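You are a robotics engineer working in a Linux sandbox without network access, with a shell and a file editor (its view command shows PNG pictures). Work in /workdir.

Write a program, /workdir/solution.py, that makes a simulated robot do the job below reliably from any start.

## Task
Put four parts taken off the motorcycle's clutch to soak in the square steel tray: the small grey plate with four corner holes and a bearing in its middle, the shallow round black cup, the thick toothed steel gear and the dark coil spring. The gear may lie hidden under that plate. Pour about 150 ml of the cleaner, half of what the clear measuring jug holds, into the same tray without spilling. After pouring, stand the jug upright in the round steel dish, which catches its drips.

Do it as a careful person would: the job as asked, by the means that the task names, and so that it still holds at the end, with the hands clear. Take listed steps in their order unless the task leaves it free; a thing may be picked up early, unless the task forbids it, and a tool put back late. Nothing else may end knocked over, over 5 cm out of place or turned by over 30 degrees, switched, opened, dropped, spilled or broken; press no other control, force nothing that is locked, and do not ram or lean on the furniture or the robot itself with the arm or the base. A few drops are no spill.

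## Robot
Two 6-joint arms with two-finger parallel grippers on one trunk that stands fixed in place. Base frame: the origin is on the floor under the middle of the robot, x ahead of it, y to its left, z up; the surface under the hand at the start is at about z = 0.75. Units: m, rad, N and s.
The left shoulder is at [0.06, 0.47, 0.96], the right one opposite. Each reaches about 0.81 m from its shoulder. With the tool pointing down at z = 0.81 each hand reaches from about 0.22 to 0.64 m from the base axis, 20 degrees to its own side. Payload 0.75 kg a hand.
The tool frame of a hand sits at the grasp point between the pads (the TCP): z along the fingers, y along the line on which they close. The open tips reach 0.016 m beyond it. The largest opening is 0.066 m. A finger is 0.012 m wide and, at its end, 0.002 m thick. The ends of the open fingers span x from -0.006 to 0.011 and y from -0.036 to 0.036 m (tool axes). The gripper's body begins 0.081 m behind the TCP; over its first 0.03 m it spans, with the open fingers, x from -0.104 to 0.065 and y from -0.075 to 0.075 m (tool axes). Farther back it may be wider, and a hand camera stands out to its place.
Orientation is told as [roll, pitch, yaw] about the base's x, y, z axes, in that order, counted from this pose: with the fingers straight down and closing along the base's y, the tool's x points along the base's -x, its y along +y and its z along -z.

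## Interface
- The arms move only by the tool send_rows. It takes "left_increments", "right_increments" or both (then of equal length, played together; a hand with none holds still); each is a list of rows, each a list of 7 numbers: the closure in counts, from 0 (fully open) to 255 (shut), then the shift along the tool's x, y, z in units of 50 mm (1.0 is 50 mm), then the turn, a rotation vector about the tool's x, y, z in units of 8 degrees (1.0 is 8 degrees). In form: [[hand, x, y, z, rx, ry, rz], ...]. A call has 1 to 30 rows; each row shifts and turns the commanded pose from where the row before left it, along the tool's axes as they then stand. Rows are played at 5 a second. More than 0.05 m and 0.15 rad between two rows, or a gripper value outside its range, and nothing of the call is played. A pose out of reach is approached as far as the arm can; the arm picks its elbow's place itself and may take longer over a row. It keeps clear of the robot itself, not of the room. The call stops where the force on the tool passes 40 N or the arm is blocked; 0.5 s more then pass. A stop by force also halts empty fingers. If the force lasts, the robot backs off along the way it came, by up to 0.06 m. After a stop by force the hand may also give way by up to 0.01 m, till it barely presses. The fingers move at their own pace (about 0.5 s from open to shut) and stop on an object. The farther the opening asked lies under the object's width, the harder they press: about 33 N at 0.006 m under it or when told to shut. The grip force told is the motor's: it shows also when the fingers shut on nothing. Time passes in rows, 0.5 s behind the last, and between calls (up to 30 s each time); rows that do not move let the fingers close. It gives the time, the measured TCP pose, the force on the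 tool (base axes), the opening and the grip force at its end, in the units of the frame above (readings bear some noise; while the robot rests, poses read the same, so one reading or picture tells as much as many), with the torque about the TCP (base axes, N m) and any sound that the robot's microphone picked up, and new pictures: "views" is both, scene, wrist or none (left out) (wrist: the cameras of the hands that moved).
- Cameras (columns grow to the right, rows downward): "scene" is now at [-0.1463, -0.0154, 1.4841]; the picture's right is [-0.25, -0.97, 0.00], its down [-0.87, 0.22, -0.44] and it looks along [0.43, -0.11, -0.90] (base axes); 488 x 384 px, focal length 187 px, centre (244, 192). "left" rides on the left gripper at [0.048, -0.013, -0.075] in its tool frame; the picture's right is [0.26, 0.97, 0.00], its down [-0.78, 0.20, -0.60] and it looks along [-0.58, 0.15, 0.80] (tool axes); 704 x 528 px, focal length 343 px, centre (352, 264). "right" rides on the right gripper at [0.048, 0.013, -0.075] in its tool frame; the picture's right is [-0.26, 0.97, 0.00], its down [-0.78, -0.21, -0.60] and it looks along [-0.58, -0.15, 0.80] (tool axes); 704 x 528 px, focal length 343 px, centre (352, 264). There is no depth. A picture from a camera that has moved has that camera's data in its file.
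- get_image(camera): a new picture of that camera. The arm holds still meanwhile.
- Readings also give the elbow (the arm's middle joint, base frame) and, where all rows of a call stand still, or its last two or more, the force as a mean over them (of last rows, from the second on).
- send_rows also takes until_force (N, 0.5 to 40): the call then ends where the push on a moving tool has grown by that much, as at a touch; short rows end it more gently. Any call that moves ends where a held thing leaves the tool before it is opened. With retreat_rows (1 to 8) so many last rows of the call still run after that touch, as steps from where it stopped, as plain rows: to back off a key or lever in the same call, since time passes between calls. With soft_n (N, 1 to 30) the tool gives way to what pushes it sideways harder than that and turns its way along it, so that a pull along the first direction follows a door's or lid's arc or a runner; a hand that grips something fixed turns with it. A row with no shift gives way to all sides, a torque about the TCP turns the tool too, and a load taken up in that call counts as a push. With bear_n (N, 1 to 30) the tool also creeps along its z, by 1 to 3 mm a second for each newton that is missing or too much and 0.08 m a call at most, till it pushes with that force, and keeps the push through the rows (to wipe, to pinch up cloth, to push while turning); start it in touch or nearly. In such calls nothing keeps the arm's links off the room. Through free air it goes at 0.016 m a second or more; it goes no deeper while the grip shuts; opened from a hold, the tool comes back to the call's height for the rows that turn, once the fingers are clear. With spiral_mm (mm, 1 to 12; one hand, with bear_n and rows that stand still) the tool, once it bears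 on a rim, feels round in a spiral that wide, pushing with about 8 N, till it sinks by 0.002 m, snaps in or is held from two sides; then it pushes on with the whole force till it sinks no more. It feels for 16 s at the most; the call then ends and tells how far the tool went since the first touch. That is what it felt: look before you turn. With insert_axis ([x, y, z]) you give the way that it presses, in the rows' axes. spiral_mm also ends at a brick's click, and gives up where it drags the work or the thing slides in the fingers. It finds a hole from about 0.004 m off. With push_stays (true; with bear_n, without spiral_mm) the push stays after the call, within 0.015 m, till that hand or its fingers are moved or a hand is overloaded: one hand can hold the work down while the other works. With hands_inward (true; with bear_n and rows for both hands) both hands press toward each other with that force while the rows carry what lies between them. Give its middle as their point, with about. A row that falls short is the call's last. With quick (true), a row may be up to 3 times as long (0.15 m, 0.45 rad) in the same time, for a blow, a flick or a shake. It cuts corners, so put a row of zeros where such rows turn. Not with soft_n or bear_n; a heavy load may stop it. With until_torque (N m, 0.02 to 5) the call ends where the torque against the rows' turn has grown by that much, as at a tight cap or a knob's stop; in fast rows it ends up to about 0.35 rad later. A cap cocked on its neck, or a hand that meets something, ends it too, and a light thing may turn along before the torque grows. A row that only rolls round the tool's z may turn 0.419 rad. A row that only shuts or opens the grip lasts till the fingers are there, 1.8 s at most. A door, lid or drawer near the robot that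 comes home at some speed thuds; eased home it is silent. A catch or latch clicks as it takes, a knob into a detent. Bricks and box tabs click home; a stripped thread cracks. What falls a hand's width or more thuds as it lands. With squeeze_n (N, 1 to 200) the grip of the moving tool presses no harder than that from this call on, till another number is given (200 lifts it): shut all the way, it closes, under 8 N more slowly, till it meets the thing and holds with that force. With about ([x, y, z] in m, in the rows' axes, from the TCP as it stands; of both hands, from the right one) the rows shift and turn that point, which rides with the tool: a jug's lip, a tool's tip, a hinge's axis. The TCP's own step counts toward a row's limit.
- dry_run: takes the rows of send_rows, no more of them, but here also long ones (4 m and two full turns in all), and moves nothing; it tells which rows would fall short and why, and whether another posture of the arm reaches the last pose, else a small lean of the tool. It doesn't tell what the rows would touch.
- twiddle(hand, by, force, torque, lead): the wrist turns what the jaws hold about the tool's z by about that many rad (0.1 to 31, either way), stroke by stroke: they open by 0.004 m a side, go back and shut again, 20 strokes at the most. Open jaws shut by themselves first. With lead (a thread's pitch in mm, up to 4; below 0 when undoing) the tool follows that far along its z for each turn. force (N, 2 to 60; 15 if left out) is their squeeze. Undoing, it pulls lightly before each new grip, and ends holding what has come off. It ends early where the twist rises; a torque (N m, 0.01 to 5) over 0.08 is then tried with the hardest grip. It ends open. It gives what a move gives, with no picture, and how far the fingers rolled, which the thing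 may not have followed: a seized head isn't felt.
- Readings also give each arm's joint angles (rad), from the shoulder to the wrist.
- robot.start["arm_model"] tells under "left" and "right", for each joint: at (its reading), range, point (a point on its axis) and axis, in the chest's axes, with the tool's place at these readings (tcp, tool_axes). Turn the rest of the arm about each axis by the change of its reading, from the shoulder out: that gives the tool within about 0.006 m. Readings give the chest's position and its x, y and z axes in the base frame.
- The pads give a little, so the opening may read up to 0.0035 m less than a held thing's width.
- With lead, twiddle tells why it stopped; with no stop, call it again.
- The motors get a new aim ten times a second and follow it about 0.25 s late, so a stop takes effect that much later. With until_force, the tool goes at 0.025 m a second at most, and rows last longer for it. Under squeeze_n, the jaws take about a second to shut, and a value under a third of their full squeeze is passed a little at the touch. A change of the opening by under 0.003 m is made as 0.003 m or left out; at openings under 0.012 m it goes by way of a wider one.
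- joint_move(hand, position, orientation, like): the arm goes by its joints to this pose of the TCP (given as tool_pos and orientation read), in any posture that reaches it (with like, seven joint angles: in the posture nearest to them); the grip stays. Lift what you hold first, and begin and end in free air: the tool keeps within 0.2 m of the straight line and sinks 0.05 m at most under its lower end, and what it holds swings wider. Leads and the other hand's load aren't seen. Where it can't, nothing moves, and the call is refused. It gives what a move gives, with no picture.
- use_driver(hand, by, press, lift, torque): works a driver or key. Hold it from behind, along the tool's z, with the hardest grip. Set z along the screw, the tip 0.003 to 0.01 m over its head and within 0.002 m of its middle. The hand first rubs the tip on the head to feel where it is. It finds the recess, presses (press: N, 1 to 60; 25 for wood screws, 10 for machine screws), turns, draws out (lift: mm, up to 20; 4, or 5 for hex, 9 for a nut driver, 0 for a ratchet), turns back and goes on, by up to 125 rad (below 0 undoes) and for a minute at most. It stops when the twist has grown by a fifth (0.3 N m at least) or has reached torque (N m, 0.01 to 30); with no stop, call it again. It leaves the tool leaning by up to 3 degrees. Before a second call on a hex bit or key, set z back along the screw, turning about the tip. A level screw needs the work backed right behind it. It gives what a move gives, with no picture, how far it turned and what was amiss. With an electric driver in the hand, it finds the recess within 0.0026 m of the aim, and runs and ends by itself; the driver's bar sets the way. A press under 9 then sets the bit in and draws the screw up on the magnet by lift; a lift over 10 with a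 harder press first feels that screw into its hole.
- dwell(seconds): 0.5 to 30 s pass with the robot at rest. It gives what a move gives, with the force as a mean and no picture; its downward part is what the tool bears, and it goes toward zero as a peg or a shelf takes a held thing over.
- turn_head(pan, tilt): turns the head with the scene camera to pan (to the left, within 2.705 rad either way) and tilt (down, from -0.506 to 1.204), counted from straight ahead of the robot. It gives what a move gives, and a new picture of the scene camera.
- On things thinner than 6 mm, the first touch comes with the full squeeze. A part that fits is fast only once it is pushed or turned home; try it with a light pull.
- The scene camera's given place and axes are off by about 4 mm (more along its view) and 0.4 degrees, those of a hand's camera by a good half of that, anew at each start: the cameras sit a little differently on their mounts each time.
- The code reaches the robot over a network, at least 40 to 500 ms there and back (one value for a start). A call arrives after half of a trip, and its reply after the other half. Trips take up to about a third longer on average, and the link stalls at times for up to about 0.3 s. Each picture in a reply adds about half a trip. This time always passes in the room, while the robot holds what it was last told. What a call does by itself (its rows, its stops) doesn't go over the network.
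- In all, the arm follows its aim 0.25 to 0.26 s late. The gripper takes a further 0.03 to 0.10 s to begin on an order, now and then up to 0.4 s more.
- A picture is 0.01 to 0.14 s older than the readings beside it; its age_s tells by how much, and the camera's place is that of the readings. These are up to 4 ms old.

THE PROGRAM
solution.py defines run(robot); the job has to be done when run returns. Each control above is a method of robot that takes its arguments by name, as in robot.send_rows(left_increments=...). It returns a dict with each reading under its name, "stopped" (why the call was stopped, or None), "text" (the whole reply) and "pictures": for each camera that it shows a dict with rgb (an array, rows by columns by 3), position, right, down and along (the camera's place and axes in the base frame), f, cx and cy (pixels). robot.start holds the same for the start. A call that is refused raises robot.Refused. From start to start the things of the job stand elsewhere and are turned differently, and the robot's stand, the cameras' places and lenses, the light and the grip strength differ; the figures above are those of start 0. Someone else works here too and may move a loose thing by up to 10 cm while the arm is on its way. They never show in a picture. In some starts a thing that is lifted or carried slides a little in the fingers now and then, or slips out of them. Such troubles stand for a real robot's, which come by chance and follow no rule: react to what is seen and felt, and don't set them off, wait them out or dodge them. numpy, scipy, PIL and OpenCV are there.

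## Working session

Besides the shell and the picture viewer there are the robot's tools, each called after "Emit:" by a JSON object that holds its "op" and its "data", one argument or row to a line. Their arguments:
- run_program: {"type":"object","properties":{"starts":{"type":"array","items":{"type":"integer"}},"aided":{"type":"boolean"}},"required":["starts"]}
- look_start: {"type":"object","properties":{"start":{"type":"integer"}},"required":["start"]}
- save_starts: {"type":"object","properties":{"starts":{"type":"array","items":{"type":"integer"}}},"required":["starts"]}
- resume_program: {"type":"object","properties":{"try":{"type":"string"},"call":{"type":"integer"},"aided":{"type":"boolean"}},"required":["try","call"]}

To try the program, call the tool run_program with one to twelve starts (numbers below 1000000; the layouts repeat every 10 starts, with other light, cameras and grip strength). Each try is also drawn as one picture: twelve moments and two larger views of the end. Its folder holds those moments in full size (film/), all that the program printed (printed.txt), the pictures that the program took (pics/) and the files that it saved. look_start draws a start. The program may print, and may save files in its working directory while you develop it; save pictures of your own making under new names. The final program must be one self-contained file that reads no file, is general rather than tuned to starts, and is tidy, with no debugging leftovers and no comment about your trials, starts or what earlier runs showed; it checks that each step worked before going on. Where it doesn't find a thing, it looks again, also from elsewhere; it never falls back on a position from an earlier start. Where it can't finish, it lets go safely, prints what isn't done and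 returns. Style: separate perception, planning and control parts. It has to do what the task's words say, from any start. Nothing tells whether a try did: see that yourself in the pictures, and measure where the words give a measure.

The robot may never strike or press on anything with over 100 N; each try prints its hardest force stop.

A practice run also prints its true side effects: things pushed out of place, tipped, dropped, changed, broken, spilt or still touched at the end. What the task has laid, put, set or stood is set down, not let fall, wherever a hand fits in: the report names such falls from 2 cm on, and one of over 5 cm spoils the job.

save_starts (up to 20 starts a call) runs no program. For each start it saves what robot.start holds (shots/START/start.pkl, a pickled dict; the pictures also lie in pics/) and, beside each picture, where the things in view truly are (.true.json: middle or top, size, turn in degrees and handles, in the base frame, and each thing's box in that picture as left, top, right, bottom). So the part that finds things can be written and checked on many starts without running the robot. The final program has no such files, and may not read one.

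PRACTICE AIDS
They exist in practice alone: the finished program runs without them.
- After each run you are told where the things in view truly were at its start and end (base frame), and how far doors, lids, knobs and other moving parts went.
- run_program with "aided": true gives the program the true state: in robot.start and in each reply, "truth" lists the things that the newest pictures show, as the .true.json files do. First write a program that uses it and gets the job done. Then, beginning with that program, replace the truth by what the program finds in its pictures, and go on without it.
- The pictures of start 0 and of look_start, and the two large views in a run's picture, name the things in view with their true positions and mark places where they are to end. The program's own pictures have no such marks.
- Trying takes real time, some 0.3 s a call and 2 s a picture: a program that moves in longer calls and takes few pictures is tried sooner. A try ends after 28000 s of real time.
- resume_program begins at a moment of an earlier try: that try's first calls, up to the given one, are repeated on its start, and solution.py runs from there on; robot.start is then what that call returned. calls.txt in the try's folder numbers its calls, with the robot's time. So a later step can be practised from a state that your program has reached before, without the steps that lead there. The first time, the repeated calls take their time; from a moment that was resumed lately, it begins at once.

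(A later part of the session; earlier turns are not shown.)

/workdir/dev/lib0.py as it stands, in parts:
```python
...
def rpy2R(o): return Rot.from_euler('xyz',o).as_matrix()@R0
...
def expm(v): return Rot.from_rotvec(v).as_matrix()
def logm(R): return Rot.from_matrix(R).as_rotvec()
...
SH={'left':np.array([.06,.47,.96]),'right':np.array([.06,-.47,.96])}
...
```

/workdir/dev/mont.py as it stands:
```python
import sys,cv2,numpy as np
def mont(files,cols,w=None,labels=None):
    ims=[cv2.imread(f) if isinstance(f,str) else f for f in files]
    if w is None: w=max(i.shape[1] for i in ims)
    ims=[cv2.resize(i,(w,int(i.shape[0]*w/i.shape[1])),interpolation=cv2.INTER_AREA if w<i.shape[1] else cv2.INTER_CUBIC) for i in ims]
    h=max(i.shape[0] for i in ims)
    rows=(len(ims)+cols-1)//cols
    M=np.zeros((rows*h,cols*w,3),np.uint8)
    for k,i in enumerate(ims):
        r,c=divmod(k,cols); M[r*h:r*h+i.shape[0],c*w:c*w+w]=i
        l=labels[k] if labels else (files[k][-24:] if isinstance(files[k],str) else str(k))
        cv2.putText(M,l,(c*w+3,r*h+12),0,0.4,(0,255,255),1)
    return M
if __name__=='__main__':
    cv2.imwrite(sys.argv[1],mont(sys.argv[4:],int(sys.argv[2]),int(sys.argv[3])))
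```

```bash
cd /workdir; head -18 runs/003_start0/printed.txt | cut -c1-170; python3 - <<'E'
import pickle,numpy as np
L=pickle.load(open('runs/003_start0/log.pkl','rb'))
std=set(L[0][2].keys())
for i,(n,kw,r) in enumerate(L):
    if n=='send_rows' and i<45:
        ex={k:v for k,v in r.items() if k not in std and 'allow' not in k}
        h='left' if 'left_increments' in kw else 'right'
        print(i,len(kw[h+'_increments']),r['time_s'],r[h+'_joint angles'],ex)
E
ls runs/003_start0/pics/*.png
```

```text
left -> [0.3  0.35 1.05] err mm [ 2.1 -3.  -3.5] deg [-0.4  0.1 -0.1] F [11.4, -6.4, 3.3] w 0.066 t 2.1
right -> [ 0.33 -0.2   1.  ] err mm [ 0.7  1.7 -4. ] deg [-0.6  0.7 -0.2] F [11.0, 12.0, 3.3] w 0.066 t 5.5
right -> [ 0.33 -0.2   1.  ] err mm [-0.4  0.4 -1. ] deg [0.  0.2 0.1] F [11.6, 12.0, 2.6] w 0.066 t 6.4
right -> [ 0.3  -0.27  0.93] err mm [0.9 1.7 2.9] deg [ 0.3 -0.4  0. ] F [9.5, 8.9, 0.7] w 0.066 t 8.2
right -> [ 0.3  -0.27  0.93] err mm [-1.3 -1.2 -0.6] deg [ 0.3 -0.2  0.1] F [9.3, 9.0, 0.5] w 0.066 t 9.2
right -> [ 0.33 -0.26  0.88] err mm [0.8 0.1 9.1] deg [ 0.8 -1.   0.4] F [0.8, 0.6, 6.6] w 0.066 t 11.1
right -> [ 0.33 -0.26  0.88] err mm [ 0.5 -0.8 -1.5] deg [ 0.1  0.2 -0.2] F [0.4, -0.6, 6.6] w 0.066 t 12.0
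right -> [ 0.37 -0.24  0.85] err mm [-3.8 -0.8 -3.9] deg [-0.4  0.4 -0.3] F [-10.7, -3.3, 3.8] w 0.066 t 13.9
right -> [ 0.37 -0.24  0.85] err mm [1.5 0.5 0.4] deg [0.3 0.1 0.1] F [-11.3, -1.8, 3.1] w 0.066 t 14.8
right -> [ 0.33 -0.27  0.86] err mm [ 2.7  1.2 -4.5] deg [-0.5  0.5  0.1] F [11.4, 3.5, -4.4] w 0.066 t 17.0
right -> [ 0.33 -0.27  0.86] err mm [-0.3 -0.7  0.1] deg [-0.1 -0.2  0. ] F [10.6, 4.7, -4.9] w 0.066 t 18.0
right -> [ 0.28 -0.22  0.86] err mm [ 28.6 -29.6   1.5] deg [ 2.2 -2.2  9.9] F [10.5, 4.4, -3.6] w 0.066 t 19.4
right -> [ 0.28 -0.22  0.86] err mm [ 25.3 -28.3   0.1] deg [ 1.8 -1.8  9. ] F [10.3, 3.5, -4.9] w 0.066 t 20.5
right -> [ 0.27 -0.16  0.86] err mm [ 33.7 -87.5  -0.1] deg [ 4.8 -6.6 22.6] F [7.0, -0.5, -3.4] w 0.066 t 21.9
right -> [ 0.27 -0.16  0.86] err mm [ 32.8 -86.9   0.1] deg [ 4.7 -6.5 22.6] F [7.3, -0.2, -3.4] w 0.066 t 22.9
right -> [ 0.25 -0.12  0.88] err mm [ 3.2 -3.1  6. ] deg [-0.1 -1.2  0.4] F [-2.6, -11.9, -0.1] w 0.066 t 25.3
right -> [ 0.25 -0.12  0.88] err mm [-0.7  0.1 -1. ] deg [-0.2 -0.  -0.6] F [-3.7, -12.3, 2.2] w 0.066 t 26.2
right -> [ 0.28 -0.2   1.05] err mm [ -7.5  19.7 -44.1] deg [-0.7 -5.1 -4.1] F [-0.4, 1.9, -7.6] w 0.066 t 28.4
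1 7 2.1 [0.466, -0.288, 0.0, 1.92, 0.007, 1.51, 0.162] {}
3 6 5.5 [0.787, 0.11, 0.0, 1.648, 0.002, 1.401, 0.091] {}
4 1 6.4 [0.785, 0.093, 0.0, 1.66, 0.002, 1.391, 0.084] {}
6 4 8.2 [0.668, -0.173, 0.0, 2.22, 0.056, 0.894, -0.264] {}
7 1 9.2 [0.663, -0.176, 0.0, 2.238, 0.065, 0.881, -0.278] {}
9 4 11.1 [0.469, -0.068, 0.0, 2.372, 0.686, 0.538, -1.286] {}
10 1 12.0 [0.468, -0.035, 0.0, 2.372, 0.698, 0.527, -1.292] {}
12 4 13.9 [0.33, 0.244, 0.0, 2.236, 1.129, 0.707, -2.075] {}
13 1 14.8 [0.323, 0.248, 0.0, 2.217, 1.126, 0.726, -2.077] {}
15 6 17.0 [0.48, -0.014, 0.0, 2.578, 1.794, 0.274, -2.136] {}
16 1 18.0 [0.482, -0.042, 0.0, 2.594, 1.812, 0.271, -2.152] {}
18 3 19.4 [0.695, -0.077, 0.0, 2.597, 2.128, 0.059, -2.187] {'right hand out of reach, approached as far as the arm can': "row 2 (row 2: the arm can't take that pose from this posture; short by 0.016 m and 0.07 rad)"}
19 2 20.5 [0.717, -0.079, 0.0, 2.597, 2.201, 0.035, -2.232] {'right hand out of reach, approached as far as the arm can': "row 1 (row 1: the arm can't take that pose from this posture; short by 0.018 m and 0.087 rad)"}
21 4 21.9 [0.728, -0.079, 0.0, 2.597, 2.258, 0.026, -2.267] {'right hand out of reach, approached as far as the arm can': "row 1 (row 1: the arm can't take that pose from this posture; short by 0.022 m and 0.105 rad)"}
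22 4 22.9 [0.733, -0.08, 0.0, 2.597, 2.276, 0.023, -2.279] {'right hand out of reach, approached as far as the arm can': "row 1 (row 1: the arm can't take that pose from this posture; short by 0.023 m and 0.105 rad)"}
24 6 25.3 [1.251, 0.185, 0.0, 2.011, 2.618, -0.838, -1.663] {}
25 1 26.2 [1.257, 0.208, 0.0, 2.0, 2.639, -0.84, -1.655] {}
27 7 28.4 [0.983, -0.009, 0.0, 1.765, 3.06, -1.351, -2.573] {'right hand out of reach, approached as far as the arm can': 'row 6 (row 6: joint 4 at its end (1 is at the shoulder); short by 0.01 m and 0.052 rad)'}
28 5 29.3 [0.974, 0.016, 0.0, 1.689, 3.061, -1.412, -2.587] {'right hand out of reach, approached as far as the arm can': 'row 1 (row 1: joint 4 at its end (1 is at the shoulder); short by 0.011 m and 0.07 rad)'}
29 4 30.3 [0.962, 0.084, 0.0, 1.6, 3.061, -1.475, -2.615] {'right hand out of reach, approached as far as the arm can': 'row 1 (row 1: joint 4 at its end (1 is at the shoulder); short by 0.013 m and 0.087 rad)'}
31 5 32.0 [0.799, 0.19, 0.0, 1.503, 3.061, -1.461, -2.803] {'right hand out of reach, approached as far as the arm can': 'row 3 (row 3: joint 4 at its end (1 is at the shoulder); short by 0.009 m and 0.052 rad)'}
32 3 33.2 [0.737, 0.258, 0.0, 1.419, 3.06, -1.466, -2.887] {'right hand out of reach, approached as far as the arm can': 'row 2 (row 2: joint 4 at its end (1 is at the shoulder); short by 0.011 m and 0.052 rad)'}
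34 5 35.0 [0.625, 0.393, 0.0, 1.363, 3.06, -1.388, -2.995] {'right hand out of reach, approached as far as the arm can': 'row 3 (row 3: joint 4 at its end (1 is at the shoulder); short by 0.01 m and 0.052 rad)'}
35 3 36.2 [0.576, 0.468, 0.0, 1.312, 3.06, -1.36, -3.054] {'right hand out of reach, approached as far as the arm can': 'row 2 (row 2: joint 4, 6 at its end (1 is at the shoulder); short by 0.011 m and 0.052 rad)'}
37 4 37.4 [0.567, 0.513, 0.0, 1.272, 3.06, -1.37, -3.058] {'right hand out of reach, approached as far as the arm can': 'row 1 (row 1: joint 4, 6 at its end (1 is at the shoulder); short by 0.013 m and 0.035 rad)'}
38 3 38.4 [0.553, 0.579, 0.0, 1.208, 3.061, -1.405, -3.06] {'right hand out of reach, approached as far as the arm can': 'row 1 (row 1: joint 4, 6 at its end (1 is at the shoulder); short by 0.01 m and 0.035 rad)'}
40 7 40.0 [0.552, 0.431, 0.0, 1.354, 3.061, -1.417, -3.06] {'right hand out of reach, approached as far as the arm can': 'row 3 (row 3: joint 4, 6 at its end (1 is at the shoulder); short by 0.018 m and 0.035 rad)'}
41 6 42.0 [0.798, 0.332, 0.0, 1.428, 0.0, 1.778, 0.005] {}
42 1 42.9 [0.808, 0.354, 0.0, 1.407, -0.003, 1.785, 0.005] {}
44 4 44.8 [0.808, 0.131, 0.0, 1.988, 0.0, 1.051, 0.002] {}
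runs/003_start0/pics/000_left.png
runs/003_start0/pics/000_right.png
runs/003_start0/pics/000_scene.png
runs/003_start0/pics/002_scene.png
runs/003_start0/pics/005_right.png
runs/003_start0/pics/009_right.png
runs/003_start0/pics/012_right.png
runs/003_start0/pics/016_right.png
runs/003_start0/pics/019_right.png
runs/003_start0/pics/023_right.png
runs/003_start0/pics/026_right.png
runs/003_start0/pics/030_right.png
runs/003_start0/pics/034_right.png
runs/003_start0/pics/038_right.png
runs/003_start0/pics/041_right.png
runs/003_start0/pics/045_right.png
runs/003_start0/pics/050_left.png
runs/003_start0/pics/053_left.png
runs/003_start0/pics/057_left.png
runs/003_start0/pics/062_right.png
runs/003_start0/pics/063_scene.png
runs/003_start0/pics/065_right.png
runs/003_start0/pics/066_left.png
runs/003_start0/pics/070_right.png
runs/003_start0/pics/080_right.png
```

```bash
cd /workdir; python3 dev/mont.py out/m.png 2 704 runs/003_start0/pics/{005,009,012,016,019,026}_right.png;  python3 dev/mont.py out/m2.png 2 704 runs/003_start0/pics/{045_right,050_left,053_left,057_left,066_left,063_scene}.png
```

```text
(no output)
```

View /workdir/out/m.png

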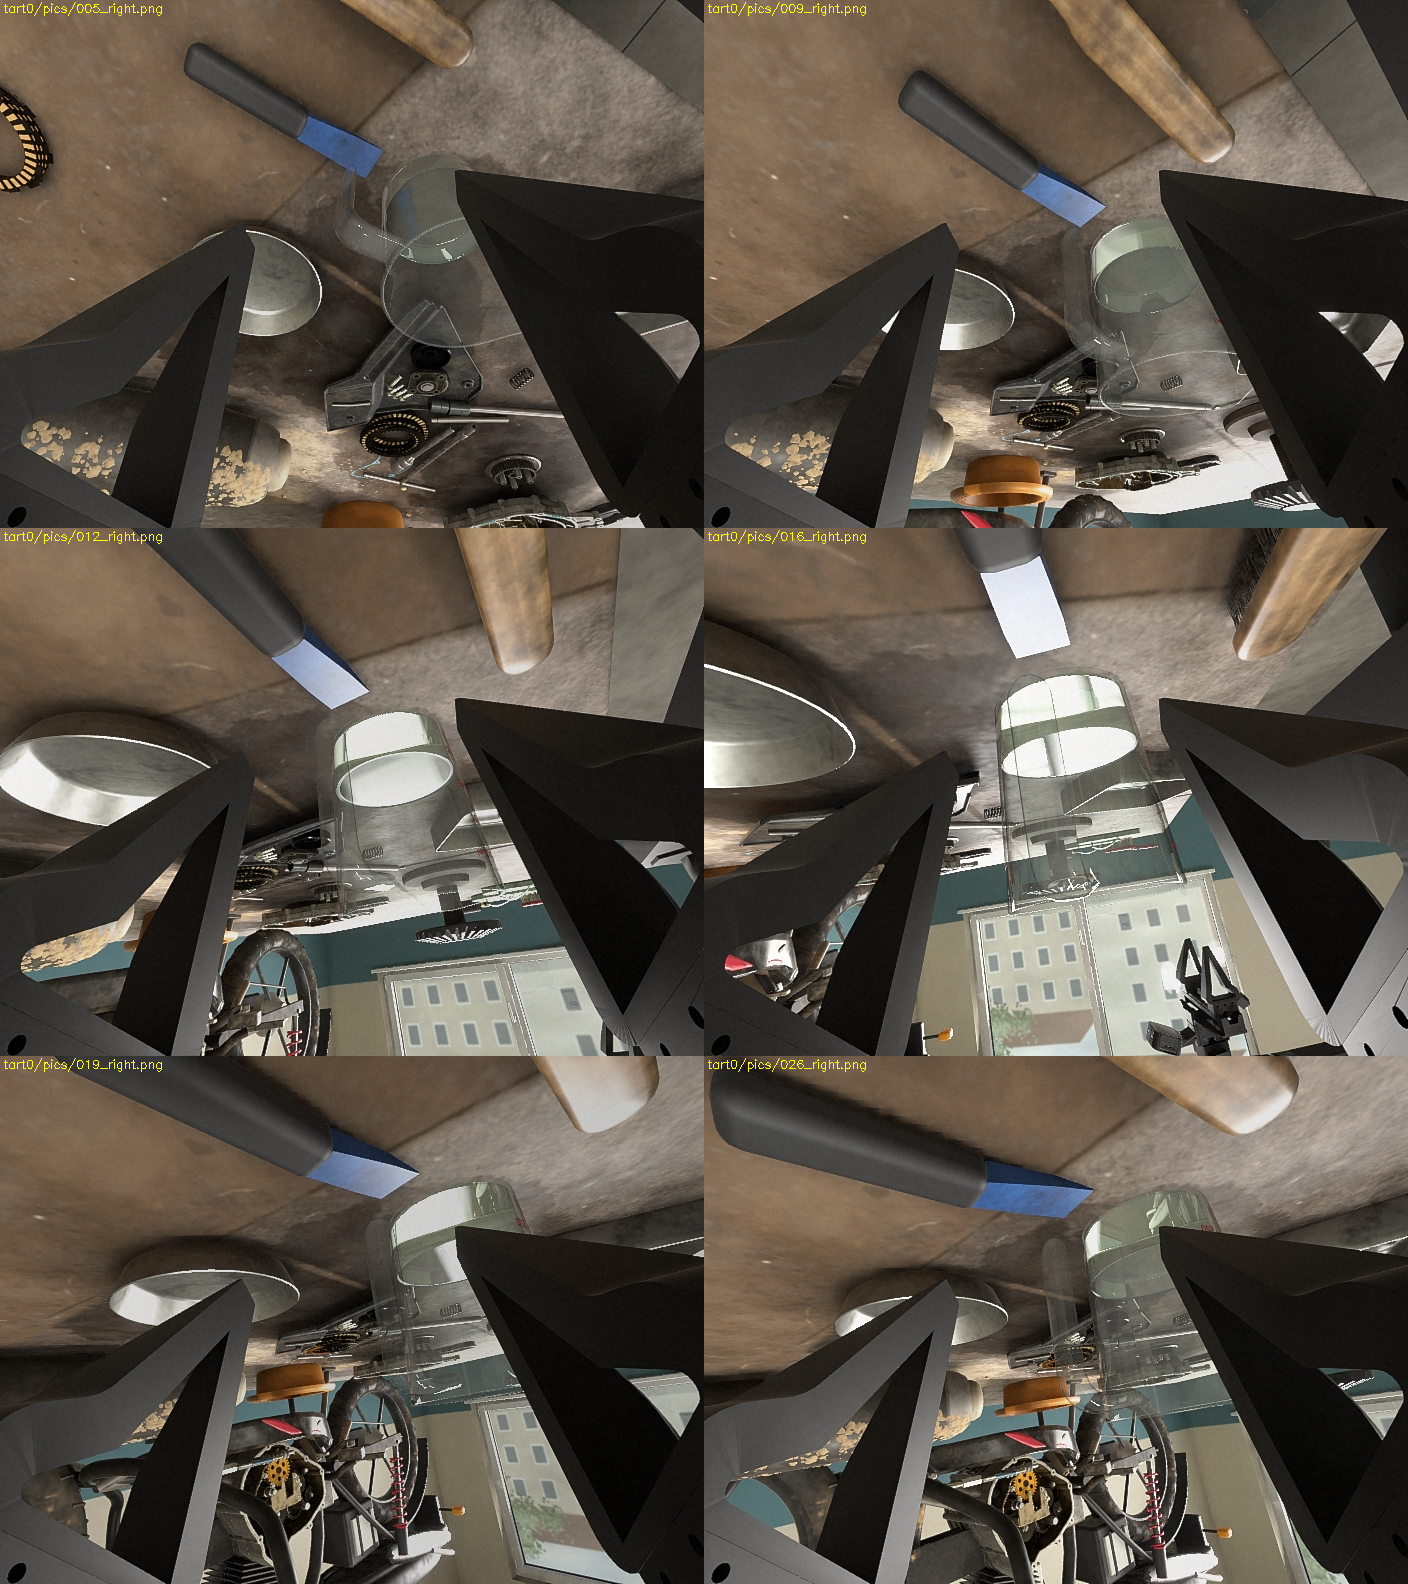

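View /workdir/out/m2.png

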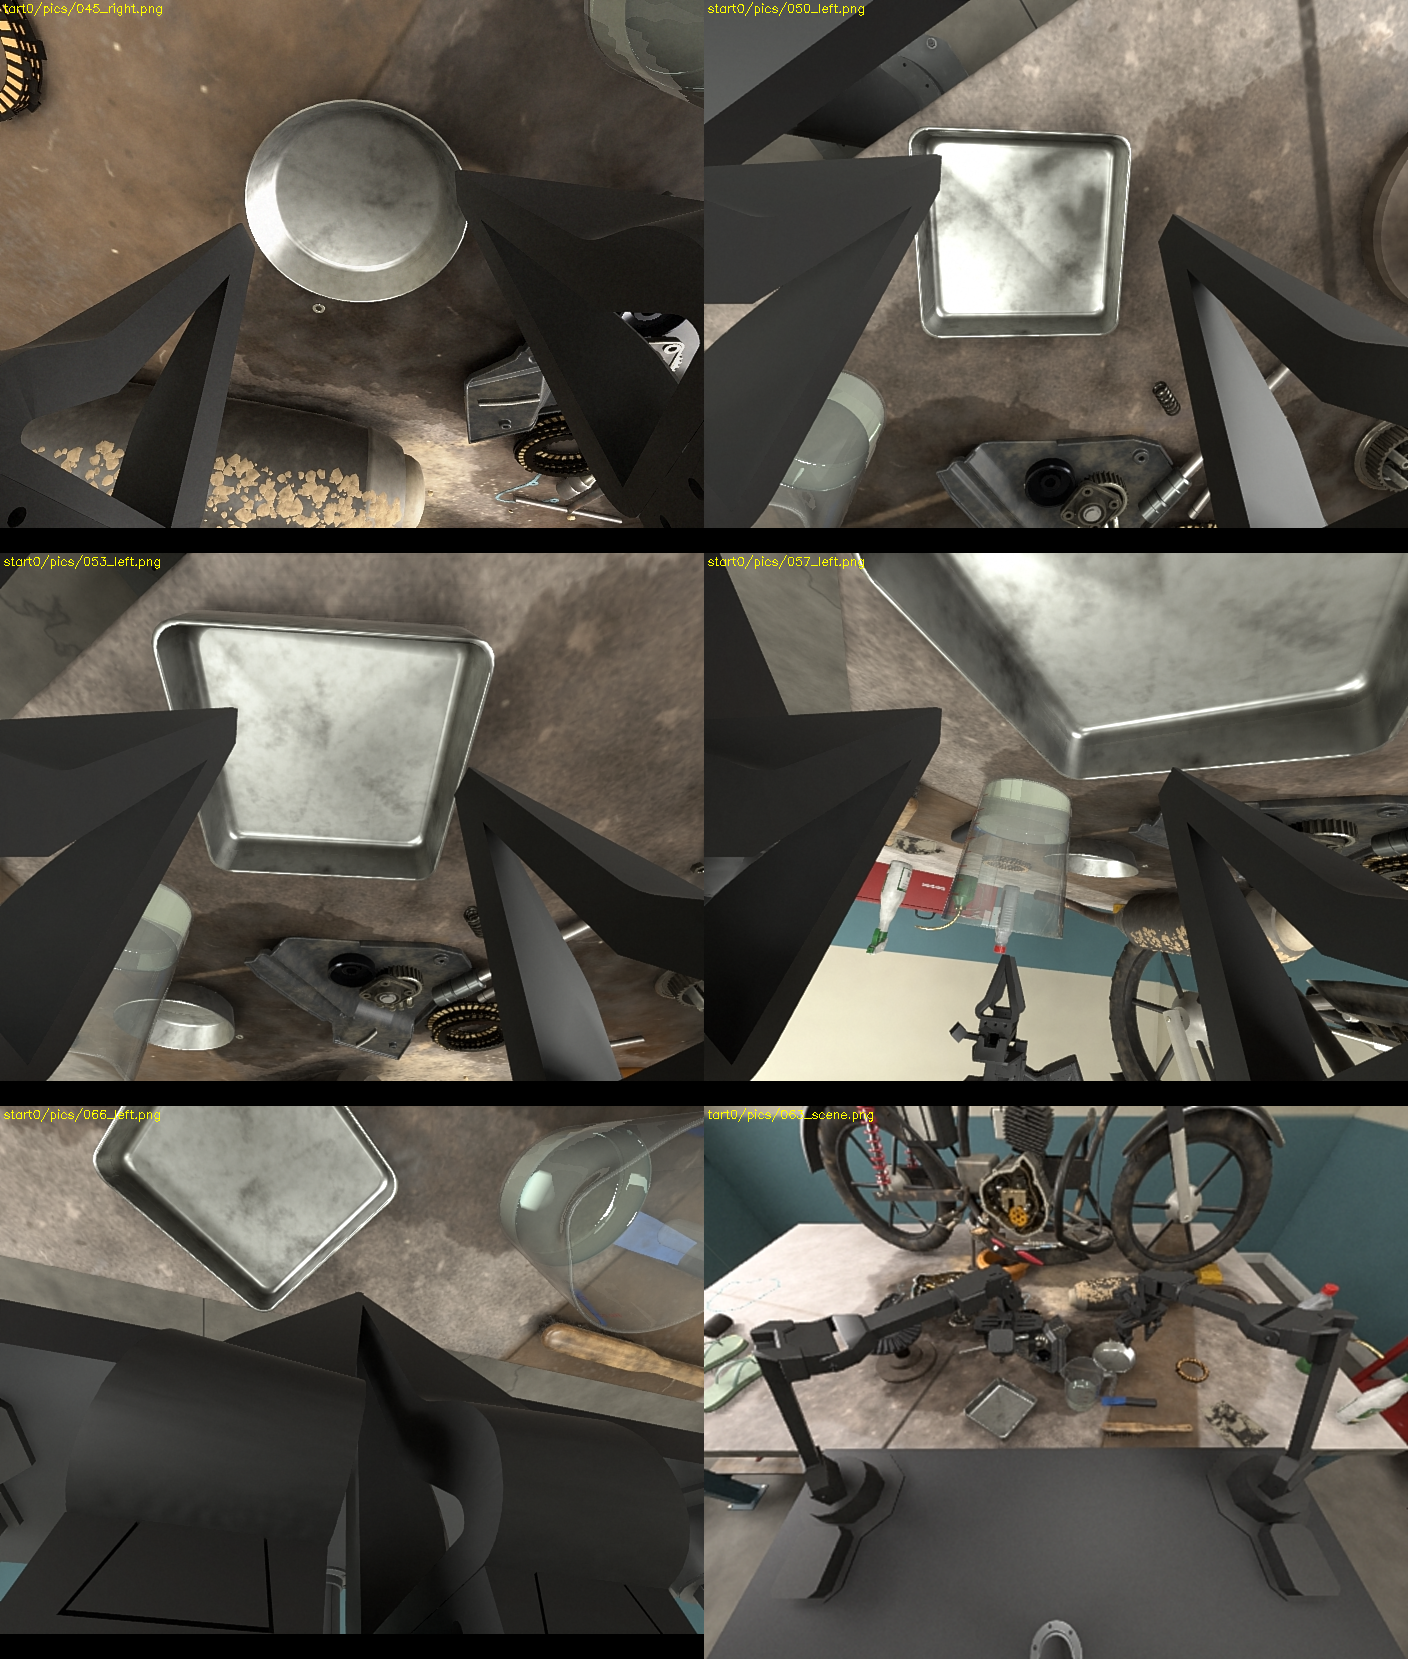

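```bash
cd /workdir; cat > dev/replay.py <<'E'
import sys,pickle,numpy as np
sys.path.insert(0,'dev')
from lib0 import *
def FK(h,q):
    s=-1 if h=='left' else 1
    Rx=lambda a:expm([a,0,0]);Ry=lambda a:expm([0,a,0]);Rz=lambda a:expm([0,0,a])
    A=Rz(s*q[0]);B=A@Ry(q[1]);C=B@Ry(q[3]-np.pi/2);D=C@Rx(s*q[4])@Ry(q[5])@Rx(s*q[6])
    p=SH[h]+B@[.06,0,.3]+C@[.3,0,0]+D@[.2,0,0]
    return p,D@np.array([[0,0,1],[0,1,0],[-1,0,0]])
if __name__=='__main__':
  L=pickle.load(open(sys.argv[1],'rb'))
  cmd={h:(np.array(L[0][2][h+'_tool_pos']),rpy2R(L[0][2][h+'_orientation'])) for h in SH}
  for i,(n,kw,r) in enumerate(L[:int(sys.argv[2])]):
    if n!='send_rows': continue
    for h in SH:
        if h+'_increments' not in kw: continue
        p,R=cmd[h]
        for row in kw[h+'_increments']:
            p=p+R@np.array(row[1:4])*.05;R=R@expm(np.array(row[4:])*np.radians(8))
        cmd[h]=p,R
        pm,Rm=np.array(r[h+'_tool_pos']),rpy2R(r[h+'_orientation'])
        pf,Rf=FK(h,r[h+'_joint angles'])
        print(i,h,'meas-cmd',np.round((pm-p)*1e3,1),np.round(np.degrees(logm(Rm@R.T)),1),'fk',np.round((pf-pm)*1e3,1),np.round(np.degrees(logm(Rf@Rm.T)),2),r[h+'_wrist_force'])
E
python3 dev/replay.py runs/002_start0/log.pkl 30; python3 dev/replay.py runs/003_start0/log.pkl 18
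```

```text
1 right meas-cmd [ 2.4  2.4 -3. ] [ 0.1  0.  -0.2] fk [ 0.1  0.5 -0.6] [-0.03  0.05  0.11] [10.2, 8.4, 3.7]
2 right meas-cmd [ 2.2  1.5 -3.2] [ 0.2  0.2 -0.3] fk [ 0.1  0.1 -0.2] [-0.03 -0.01  0.11] [9.2, 8.1, 2.2]
3 right meas-cmd [ 1.7  0.7 -3.4] [ 0.3  0.3 -0.3] fk [ 0.4  0.  -0.2] [-0.03 -0.01  0.05] [8.2, 4.7, 1.5]
5 left meas-cmd [-2.  -0.4  2.5] [-0.2  0.   0.3] fk [ 0.   0.1 -1. ] [0.05 0.07 0.02] [-20.5, 13.7, -4.2]
6 left meas-cmd [-1.5 -1.1  2.3] [-0.3  0.1  0.2] fk [ 0.4  0.1 -0.5] [0.02 0.02 0.01] [-20.9, 14.3, -4.6]
8 left meas-cmd [-2.6 -3.8  2.1] [-0.3  0.1 -0.1] fk [ 0.3 -0.2 -0.5] [ 0.01  0.02 -0.11] [-10.7, 6.7, 1.1]
9 left meas-cmd [-2.6 -2.9 -5.4] [ 0.1  0.7 -0.3] fk [-0.2 -0.4 -0.5] [ 0.01  0.02 -0.11] [5.9, -3.7, 2.3]
11 left meas-cmd [ -5.3   2.2 -23.7] [ 1.1  2.3 -0. ] fk [-0.1 -0.9 -0.6] [-0.04 -0.01 -0.1 ] [28.7, -20.1, -3.7]
12 left meas-cmd [ -3.8   3.4 -27.4] [1.3 2.3 0.1] fk [-0.  -0.2 -1. ] [ 0.06  0.12 -0.04] [2.0, -0.8, -7.8]
14 left meas-cmd [ -3.8   3.1 -23.9] [1.  2.1 0. ] fk [ 0.2 -0.6 -0.5] [ 0.06 -0.02 -0.05] [22.2, -15.6, -8.2]
15 left meas-cmd [ -3.6   1.9 -19.6] [0.6 1.7 0. ] fk [ 0.1 -0.5 -1.4] [ 0.06 -0.02 -0.02] [13.6, -8.1, -4.4]
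17 left meas-cmd [ -3.2   3.2 -25.6] [1.  1.7 0.2] fk [ 0.3  0.1 -0.9] [ 0.07  0.13 -0.02] [-0.5, 0.6, -8.0]
19 left meas-cmd [-2.  -1.1  2.3] [-0.3 -0.1 -0. ] fk [ 0.5  0.  -0.2] [ 0.04 -0.   -0.04] [-23.7, 16.4, -5.4]
20 left meas-cmd [-1.  -1.8  4.2] [-0.3  0.2  0.2] fk [ 0.7 -0.  -0.2] [-0.18 -0.09  0.04] [-6.5, 1.9, 3.8]
22 left meas-cmd [0.  1.  0.8] [-0.2  0.4  0. ] fk [ 0.2 -0.2 -0.1] [-0.01 -0.03 -0.04] [-22.9, 17.0, 1.8]
1 left meas-cmd [ 2.1 -3.  -3.5] [-0.4  0.1 -0.1] fk [-0.  -0.3 -0.2] [ 0.04  0.08 -0.09] [11.4, -6.4, 3.3]
3 right meas-cmd [ 0.7  1.8 -3.9] [-0.6  0.7 -0.2] fk [ 0.   0.4 -0.2] [-0.    0.04 -0.08] [11.0, 12.0, 3.3]
4 right meas-cmd [ 0.3  2.2 -4.9] [-0.6  0.9 -0.1] fk [ 0.5 -0.  -0.2] [-0.03  0.02 -0.08] [11.6, 12.0, 2.6]
6 right meas-cmd [ 0.1  3.2 -0.8] [-0.4  0.5 -0. ] fk [ 0.2 -0.3 -0.3] [-0.12  0.04  0.03] [9.5, 8.9, 0.7]
7 right meas-cmd [-1.2  2.  -1.3] [-0.   0.2  0.1] fk [-0.   0.3 -0.8] [-0.01  0.1   0.16] [9.3, 9.0, 0.5]
9 right meas-cmd [-0.7  2.1  7.6] [ 0.7 -0.8  0.4] fk [ 0.4  0.1 -0.4] [-0.13  0.03  0.08] [0.8, 0.6, 6.6]
10 right meas-cmd [-0.   1.4  6.1] [ 0.9 -0.6  0.2] fk [0.9 0.4 0. ] [ 0.01 -0.03  0.12] [0.4, -0.6, 6.6]
12 right meas-cmd [-3.6  1.2  2.9] [ 0.5 -0.2 -0.1] fk [ 0.7  0.  -0.3] [-0.11 -0.03  0.02] [-10.7, -3.3, 3.8]
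13 right meas-cmd [-2.1  1.7  3.3] [ 0.8 -0.1 -0.1] fk [ 0.1  0.2 -0.6] [-0.03  0.01  0.06] [-11.3, -1.8, 3.1]
15 right meas-cmd [ 0.5  2.8 -1.7] [0.3 0.4 0. ] fk [-0.1  0.2 -0.8] [-0.02  0.17  0.13] [11.4, 3.5, -4.4]
16 right meas-cmd [ 0.2  2.1 -1.5] [0.2 0.3 0.1] fk [ 0.3  0.6 -0.3] [-0.02  0.04  0.06] [10.6, 4.7, -4.9]
```

```bash
cd /workdir; cat > dev/lib1.py <<'E'
import numpy as np, cv2, pickle, math
from scipy.spatial.transform import Rotation as Rot
np.set_printoptions(suppress=True,precision=4,linewidth=200)
R0=np.diag([-1.,1.,-1.])
def rpy2R(o): return Rot.from_euler('xyz',o).as_matrix()@R0
def expm(v): return Rot.from_rotvec(v).as_matrix()
def logm(R): return Rot.from_matrix(R).as_rotvec()
def Rx(a): c,s=math.cos(a),math.sin(a); return np.array([[1,0,0],[0,c,-s],[0,s,c]])
def Ry(a): c,s=math.cos(a),math.sin(a); return np.array([[c,0,s],[0,1,0],[-s,0,c]])
def Rz(a): c,s=math.cos(a),math.sin(a); return np.array([[c,-s,0],[s,c,0],[0,0,1]])
def tool_R(head,lean,spin=0.): return Rz(head)@Ry(-lean)@R0@Rz(spin)
SH={'left':np.array([.06,.47,.96]),'right':np.array([.06,-.47,.96])}
SG={'left':-1,'right':1}
RT=np.array([[0,0,1],[0,1,0],[-1,0,0.]])
LO=np.array([-3.054,-1.815,.035,-3.054,-1.83,-3.054]);HI=np.array([3.054,1.2217,3.107,3.054,2.199,3.054])
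def FK(h,q):
    s=SG[h];B=Rz(s*q[0])@Ry(q[1]);C=B@Ry(q[2]-np.pi/2);D=C@Rx(s*q[3])@Ry(q[4])@Rx(s*q[5])
    return SH[h]+B@[.06,0,.3]+C@[.3,0,0]+D@[.2,0,0],D@RT
def IKs(h,p,R):
    s=SG[h];w=np.array(p)-.2*R[:,2]-SH[h];r=math.hypot(w[0],w[1]);D=math.hypot(r,w[2]);a=math.hypot(.06,.3);b=.3
    if D>a+b-1e-4 or D<.05: return []
    q1=math.atan2(w[1],w[0]);off=math.atan2(.06,.3)
    q2=math.atan2(r,w[2])-math.acos((a*a+D*D-b*b)/(2*a*D))-off
    q3=math.pi-math.acos((a*a+b*b-D*D)/(2*a*b))+off
    M=(Rz(q1)@Ry(q2+q3-np.pi/2)).T@R@RT.T
    out=[]
    for g in (1,-1):
        q5=g*math.acos(np.clip(M[0,0],-1,1));q4=math.atan2(g*M[1,0],-g*M[2,0]);q6=math.atan2(g*M[0,1],g*M[0,2])
        out.append(np.array([s*q1,q2,q3,s*q4,q5,s*q6]))
    return out
def IK(h,p,R,near=None,margin=.03):
    c=[q for q in IKs(h,p,R) if (q>LO+margin).all() and (q<HI-margin).all()]
    if not c: return None
    return c[0] if near is None else min(c,key=lambda q:np.abs(q-near).sum())
def q6(r,h): return np.delete(np.array(r[h+'_joint angles']),2)
def camC(h):
    sg=1 if h=='left' else -1
    C=np.array([[.26*sg,.97,0],[-.78,.2*sg,-.6],[-.58,.15*sg,.8]]).T
    u,_,v=np.linalg.svd(C);return np.array([.048,-.013*sg,-.075]),u@v
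class Bot:
    def __init__(s,robot):
        s.r=robot; s.last=robot.start; s.grip={'left':0,'right':0}; s.log=[('start',None,robot.start)]
        s.cmd={h:s.pose(h) for h in SH}; s.qc={h:IK(h,*s.cmd[h],near=q6(s.last,h)) for h in SH}
    def pose(s,h): return np.array(s.last[h+'_tool_pos']),rpy2R(s.last[h+'_orientation'])
    def q(s,h): return q6(s.last,h)
    def call(s,name,**kw):
        r=getattr(s.r,name)(**kw)
        if 'left_tool_pos' in r or 'right_tool_pos' in r: s.last={**s.last,**r}
        s.log.append((name,dict(kw,qc=dict(s.qc),state={k:v for k,v in s.last.items() if k not in('pictures','truth')}),r))
        return r
    def play(s,h,poses,**kw):
        while poses:
            rows=[];p,R=s.cmd[h]
            for p1,R1 in poses[:30]:
                rows.append([s.grip[h]]+list(map(float,R.T@(p1-p)/.05))+list(map(float,logm(R.T@R1)/np.radians(8))));p,R=p1,R1
            poses=poses[30:];s.cmd[h]=p,R
            q=IK(h,p,R,near=s.qc[h],margin=-.1)
            if q is not None and poses: s.qc[h]=q
            r=s.call('send_rows',**{h+'_increments':rows},**kw)
            ex={k:v for k,v in r.items() if k not in s.log[0][2] and 'allow' not in k}
            if r['stopped'] or ex:
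                print('NOTE',r['stopped'],ex)
            if r['stopped'] or any('reach' in k for k in ex):
                s.cmd[h]=s.pose(h);s.qc[h]=s.q(h);return r
        return r
    def jmove(s,h,q,step=.035,turn=.12,**kw):
        q0=s.qc[h];n=1
        while True:
            P=[FK(h,q0+(q-q0)*i/n) for i in range(n+1)]
            if all(np.linalg.norm(a[0]-b[0])<step and np.linalg.norm(logm(a[1].T@b[1]))<turn for a,b in zip(P,P[1:])) and np.abs(q-q0).max()/n<2*turn: break
            n+=1
        s.qc[h]=q.copy()
        return s.play(h,P[1:],**kw)
    def go(s,h,p,R,**kw):
        q=IK(h,p,R,near=s.qc[h])
        if q is None: print('unreachable',h,p); return None
        r=s.jmove(h,q,**kw); s.rep(h,p,R); return r
    def rep(s,h,p,R):
        p1,R1=s.pose(h)
        print(h,'->',np.round(p,3),'err mm',np.round((p1-p)*1000,1),'deg',np.round(np.degrees(logm(R1@R.T)),1),'F',s.last[h+'_wrist_force'],'w',s.last[h+'_width'],'t',s.last['time_s'])
    def setgrip(s,h,g,n=4,**kw):
        s.grip[h]=g
        return s.call('send_rows',**{h+'_increments':[[g,0,0,0,0,0,0]]*n},**kw)
    def pic(s,c): return s.call('get_image',camera=c)
    def save(s): pickle.dump(s.log,open('log.pkl','wb'))
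def view_pose(h,eye,target,roll):
    a=np.array(target)-eye;a/=np.linalg.norm(a)
    d=np.array([math.cos(roll),math.sin(roll),0]);d=d-a*(d@a);d/=np.linalg.norm(d)
    t,C=camC(h);R=np.array([np.cross(d,a),d,a]).T@C.T
    return eye-R@t,R
E
cat > dev/e3.py <<'E'
def run(robot):
    b=Bot(robot);rng=np.random.default_rng(1)
    T={t['name']:np.array(t['centre']) for t in robot.start['truth']}
    try:
        b.call('turn_head',pan=0.,tilt=.9)
        b.jmove('right',np.array([.1,-.4,1.9,0,1.5,0]))
        b.pic('scene')
        for h,tg in (('left',['clutch lifter plate','steel soaking tray']),('right',['steel bolt dish','measuring jug'])):
          for name in tg:
            n=0;tries=0
            while n<(16 if name==tg[0] else 8) and tries<200000:
                tries+=1
                c=T[name]+np.r_[rng.normal(0,.03,2),0]
                eye=c+np.r_[rng.uniform(-.2,.2,2),rng.uniform(.16,.36)]
                p,R=view_pose(h,eye,c,rng.uniform(-np.pi,np.pi))
                q=IK(h,p,R,near=b.qc[h],margin=.12)
                if q is None or q[4]<.4 or abs(q[3])>1.6 or R[2,2]>-.6: continue
                ok=True
                for t in np.linspace(.1,1,10):
                    pp,RR=FK(h,b.qc[h]+(q-b.qc[h])*t)
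                    for v in [(0,0,.02),(-.11,0,-.1),(.065,.075,-.08),(.065,-.075,-.08),(-.04,.075,-.08),(-.04,-.075,-.08)]:
                        x=pp+RR@v
                        if x[2]<.83 or (x[2]<.95 and (np.linalg.norm(x[:2]-T['measuring jug'][:2])<.15 or x[1]>.36)): ok=False
                if not ok: continue
                b.go(h,p,R);b.pic(h);n+=1
          b.go(h,b.pose(h)[0]+[0,0,.05],b.pose(h)[1])
          b.jmove(h,np.array([.6,-.2,1.6,0,1.5,0]))
          b.jmove(h,np.array([.1,-.4,1.9,0,1.5,0]))
        b.pic('scene')
    finally:
        b.save()
E
cat dev/lib1.py dev/e3.py > solution.py
python3 - <<'E'
import sys;sys.path.insert(0,'dev')
from lib1 import *
rng=np.random.default_rng(0)
for h in SH:
  for i in range(3):
    q=rng.uniform([-1,-.5,.6,-2,-1.5,-2],[1,1,2.5,2,1.5,2]);print(np.abs(IK(h,*FK(h,q),near=q)-q).max())
E
```

```text
4.440892098500626e-16
8.881784197001252e-16
3.3306690738754696e-16
6.661338147750939e-16
9.992007221626409e-16
2.3203661214665772e-14
```

Emit:
{"op": "run_program", "data": {
  "starts": [0,2],
  "aided": true
}}

```text
start 0: the program crashed; ended at 30 s after 13 calls; force stops 0; side effects: none; picture: runs/004_start0/film.png
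truly, at the start (base frame, m): clutch lifter plate middle [0.632, 0.066, 0.774], turned -112.0 degrees; steel soaking tray middle [0.343, 0.172, 0.77], turned -124.0 degrees; oil spinner cup middle [0.585, 0.044, 0.76], turned -90.0 degrees; primary drive gear middle [0.639, 0.079, 0.76], turned -90.0 degrees; used clutch spring middle [0.572, 0.2, 0.759], turned -90.0 degrees; measuring jug middle [0.389, -0.1, 0.822], turned -90.0 degrees; steel bolt dish middle [0.562, -0.216, 0.766], turned -173.0 degrees; wire brush middle [0.265, -0.27, 0.77], turned 88.0 degrees; blue plastic scraper middle [0.374, -0.244, 0.761], turned 85.0 degrees; black side panel middle [0.653, 0.051, 0.762], turned -90.0 degrees; clutch flange bolt middle [0.667, 0.034, 0.757], turned 75.0 degrees; socket extension bar middle [0.644, 0.252, 0.763], turned -90.0 degrees; small washer middle [0.683, -0.225, 0.751], turned -90.0 degrees; clutch flange bolt middle [0.683, 0.045, 0.757], turned 64.0 degrees
truly, at the end (base frame, m): clutch lifter plate middle [0.632, 0.066, 0.774], turned -112.0 degrees; steel soaking tray middle [0.343, 0.172, 0.77], turned -124.0 degrees; oil spinner cup middle [0.585, 0.044, 0.76], turned -90.0 degrees; primary drive gear middle [0.639, 0.079, 0.76], turned -90.0 degrees; used clutch spring middle [0.572, 0.2, 0.759], turned -90.0 degrees; measuring jug middle [0.389, -0.1, 0.822], turned -90.0 degrees; steel bolt dish middle [0.562, -0.216, 0.766], turned -173.0 degrees; socket extension bar middle [0.644, 0.252, 0.763], turned -90.0 degrees; black side panel middle [0.653, 0.051, 0.762], turned -90.0 degrees; steel socket middle [0.681, 0.122, 0.764], turned -163.0 degrees; short steel bar middle [0.706, 0.206, 0.755], turned -90.0 degrees; small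 nut middle [0.604, 0.393, 0.752], turned -80.0 degrees; oily grey rag middle [0.29, -0.55, 0.758], its own corners [[0.351, -0.473, 0.751], [0.385, -0.562, 0.751], [0.261, -0.656, 0.751], [0.201, -0.539, 0.749]], 72% lying open; worn friction plate middle [0.789, 0.109, 0.757], turned -56.0 degrees; steel clutch plate middle [0.801, 0.11, 0.76], turned -39.0 degrees; steel clutch plate middle [0.806, 0.114, 0.771], turned 46.0 degrees
left -> [0.536 0.221 0.931] err mm [-4.1 -0.5  1.3] deg [-0.2  0.4  0.3] F [-18.8, 6.1, -1.3] w 0.066 t 7.6
left -> [0.668 0.205 0.974] err mm [-3.  -1.1 -0.4] deg [-0.2  0.3 -0.7] F [-24.0, 6.4, -1.9] w 0.066 t 14.1
left -> [0.521 0.194 0.877] err mm [  1.4   2.  -14. ] deg [ 0.5  1.  -0.3] F [15.5, -9.4, -5.2] w 0.066 t 20.2
left -> [0.46  0.147 0.882] err mm [  0.8  -1.  -10.8] deg [0.1 1.2 0.4] F [13.5, -7.8, -6.3] w 0.066 t 29.1
Traceback (most recent call last):
  File "solution.py", line 115, in run
    b.go(h,p,R);b.pic(h);n+=1
    ~~~~^^^^^^^
  File "solution.py", line 77, in go
    r=s.jmove(h,q,**kw); s.rep(h,p,R); return r
  File "solution.py", line 73, in jmove
    return s.play(h,P[1:],**kw)
           ~~~~~~^^^^^^^^^^^^^^
  File "solution.py", line 59, in play
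    r=s.call('send_rows',**{h+'_increments':rows},**kw)
  File "solution.py", line 47, in call
    r=getattr(s.r,name)(**kw)
Refused: row 1 steps farther than a row can; nothing moved

start 2: the program crashed; ended at 105 s after 60 calls; force stops 0; side effects: none; picture: runs/004_start2/film.png
truly, at the start (base frame, m): clutch lifter plate middle [0.582, 0.066, 0.774], turned -112.0 degrees; steel soaking tray middle [0.312, 0.25, 0.77], turned -4.0 degrees; oil spinner cup middle [0.535, 0.044, 0.76], turned -90.0 degrees; primary drive gear middle [0.589, 0.079, 0.76], turned -90.0 degrees; used clutch spring middle [0.522, 0.2, 0.759], turned -90.0 degrees; measuring jug middle [0.288, -0.021, 0.822], turned 101.0 degrees; steel bolt dish middle [0.513, -0.224, 0.766], turned 91.0 degrees; wire brush middle [0.215, -0.27, 0.77], turned 88.0 degrees; blue plastic scraper middle [0.324, -0.244, 0.761], turned 85.0 degrees; socket extension bar middle [0.594, 0.252, 0.763], turned -90.0 degrees; small nut middle [0.554, 0.393, 0.752], turned -80.0 degrees; low round stool middle [0.516, 0.553, 0.833], turned -90.0 degrees; steel socket middle [0.631, 0.122, 0.764], turned -163.0 degrees; short steel bar middle [0.656, 0.206, 0.755], turned -90.0 degrees; black side panel middle [0.603, 0.051, 0.762], turned -90.0 degrees; clutch flange bolt middle [0.636, 0.071, 0.758], turned 56.0 degrees
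truly, at the end (base frame, m): clutch lifter plate middle [0.582, 0.066, 0.774], turned -112.0 degrees; steel soaking tray middle [0.312, 0.25, 0.77], turned -4.0 degrees; oil spinner cup middle [0.535, 0.044, 0.76], turned -90.0 degrees; primary drive gear middle [0.589, 0.079, 0.76], turned -90.0 degrees; used clutch spring middle [0.522, 0.2, 0.759], turned -90.0 degrees; measuring jug middle [0.288, -0.021, 0.822], turned 101.0 degrees; steel bolt dish middle [0.513, -0.224, 0.766], turned 91.0 degrees; blue plastic scraper middle [0.324, -0.244, 0.761], turned 85.0 degrees; wire brush middle [0.215, -0.27, 0.77], turned 88.0 degrees; low round stool middle [0.516, 0.553, 0.833], turned -90.0 degrees; new friction plate middle [0.465, -0.498, 0.76], turned -57.0 degrees; small washer middle [0.633, -0.225, 0.751], turned -90.0 degrees; new friction plate middle [0.465, -0.497, 0.757], turned -68.0 degrees; new friction plate middle [0.465, -0.496, 0.754], turned -79.0 degrees; new friction plate middle [0.465, -0.495, 0.751], turned -90.0 degrees; small nut middle [0.554, 0.393, 0.752], turned -80.0 degrees
.5] w 0.0659 t 44.8
left -> [0.64  0.18  0.946] err mm [-1.1  0.3  2.7] deg [ 0.4 -0.   0.1] F [-24.6, 9.4, -3.6] w 0.0659 t 46.5
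left -> [0.49  0.133 0.917] err mm [  2.    1.4 -16.6] deg [ 1.1  1.1 -0.1] F [15.2, -15.4, -4.3] w 0.0659 t 50.8
left -> [0.511 0.182 0.94 ] err mm [ -0.8  -1.2 -12.9] deg [1.  0.9 0.6] F [12.0, -11.9, -1.6] w 0.0659 t 53.5
left -> [0.272 0.246 0.939] err mm [ 5.  -0.7 -5.9] deg [ 0.8 -0.2 -0.4] F [9.5, -11.1, -3.7] w 0.0659 t 56.8
left -> [0.245 0.318 0.975] err mm [ 0.3 -1.2 -1.9] deg [ 0.4  0.1 -0.8] F [10.6, -3.2, 1.4] w 0.0659 t 60.3
left -> [0.402 0.101 0.948] err mm [-1.   1.8  2.4] deg [ 0.1 -0.1 -0. ] F [-9.5, 10.6, -2.6] w 0.0659 t 65.1
left -> [0.372 0.333 1.014] err mm [ 2.9 -3.1 -8.2] deg [0.4 0.4 0.3] F [14.6, -8.7, 0.0] w 0.0659 t 72.0
left -> [0.271 0.272 0.883] err mm [ 3.5 -0.   0.7] deg [0.2 0.1 0.2] F [5.6, -5.4, 0.0] w 0.0659 t 74.1
left -> [0.334 0.276 1.043] err mm [-0.7 -0.2 -8.9] deg [ 0.5  1.  -0.7] F [0.4, -1.3, -7.6] w 0.0659 t 78.6
left -> [0.435 0.25  1.013] err mm [-3.8  1.   2.9] deg [-0.2 -0.2 -0.6] F [-14.6, 3.9, -3.1] w 0.0659 t 81.1
left -> [0.356 0.319 0.983] err mm [ 0.3 -0.7 -2.2] deg [-0.3  0.6 -0.6] F [11.1, 0.5, -0.1] w 0.0659 t 83.4
left -> [0.357 0.318 1.031] err mm [-1.8 -0.1 -8.1] deg [-0.5  0.8  0. ] F [2.4, -2.7, -8.3] w 0.0659 t 84.7
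right -> [ 0.426 -0.088  0.918] err mm [-2.4 -2.5  2.6] deg [0.3 0.6 0. ] F [-11.3, -14.0, -0.8] w 0.0659 t 95.8
right -> [ 0.415 -0.276  1.022] err mm [ 1.   1.2 -5.3] deg [ 0.1  0.7 -0.2] F [8.9, 11.6, 0.2] w 0.0659 t 104.4
Traceback (most recent call last):
  File "solution.py", line 115, in run
    b.go(h,p,R);b.pic(h);n+=1
    ~~~~^^^^^^^
  File "solution.py", line 77, in go
    r=s.jmove(h,q,**kw); s.rep(h,p,R); return r
  File "solution.py", line 73, in jmove
    return s.play(h,P[1:],**kw)
           ~~~~~~^^^^^^^^^^^^^^
  File "solution.py", line 59, in play
    r=s.call('send_rows',**{h+'_increments':rows},**kw)
  File "solution.py", line 47, in call
    r=getattr(s.r,name)(**kw)
Refused: row 1 steps farther than a row can; nothing moved
```

```bash
cd /workdir; sed -i 's/if q is not None and poses: s.qc\[h\]=q/if q is not None: s.qc[h]=q/' dev/lib1.py; sed -i 's/^        s.qc\[h\]=q.copy()$/        pass/' dev/lib1.py
python3 - <<'E'
s=open('/workdir/dev/lib1.py').read()
s=s.replace("""            poses=poses[30:];s.cmd[h]=p,R
            q=IK(h,p,R,near=s.qc[h],margin=-.1)
            if q is not None: s.qc[h]=q
""","""                q=IK(h,p,R,near=s.qc[h],margin=-.1)
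                if q is not None: s.qc[h]=q
            poses=poses[30:];s.cmd[h]=p,R
""").replace("    def rep(s,h,p,R):\n","    def rep(s,h,p,R):\n        if not getattr(s,'verbose',1): return\n")
open('/workdir/dev/lib1.py','w').write(s)
E
sed -i 's/b=Bot(robot);rng/b=Bot(robot);b.verbose=0;rng/' dev/e3.py; cat dev/lib1.py dev/e3.py > solution.py
```

```text
(no output)
```

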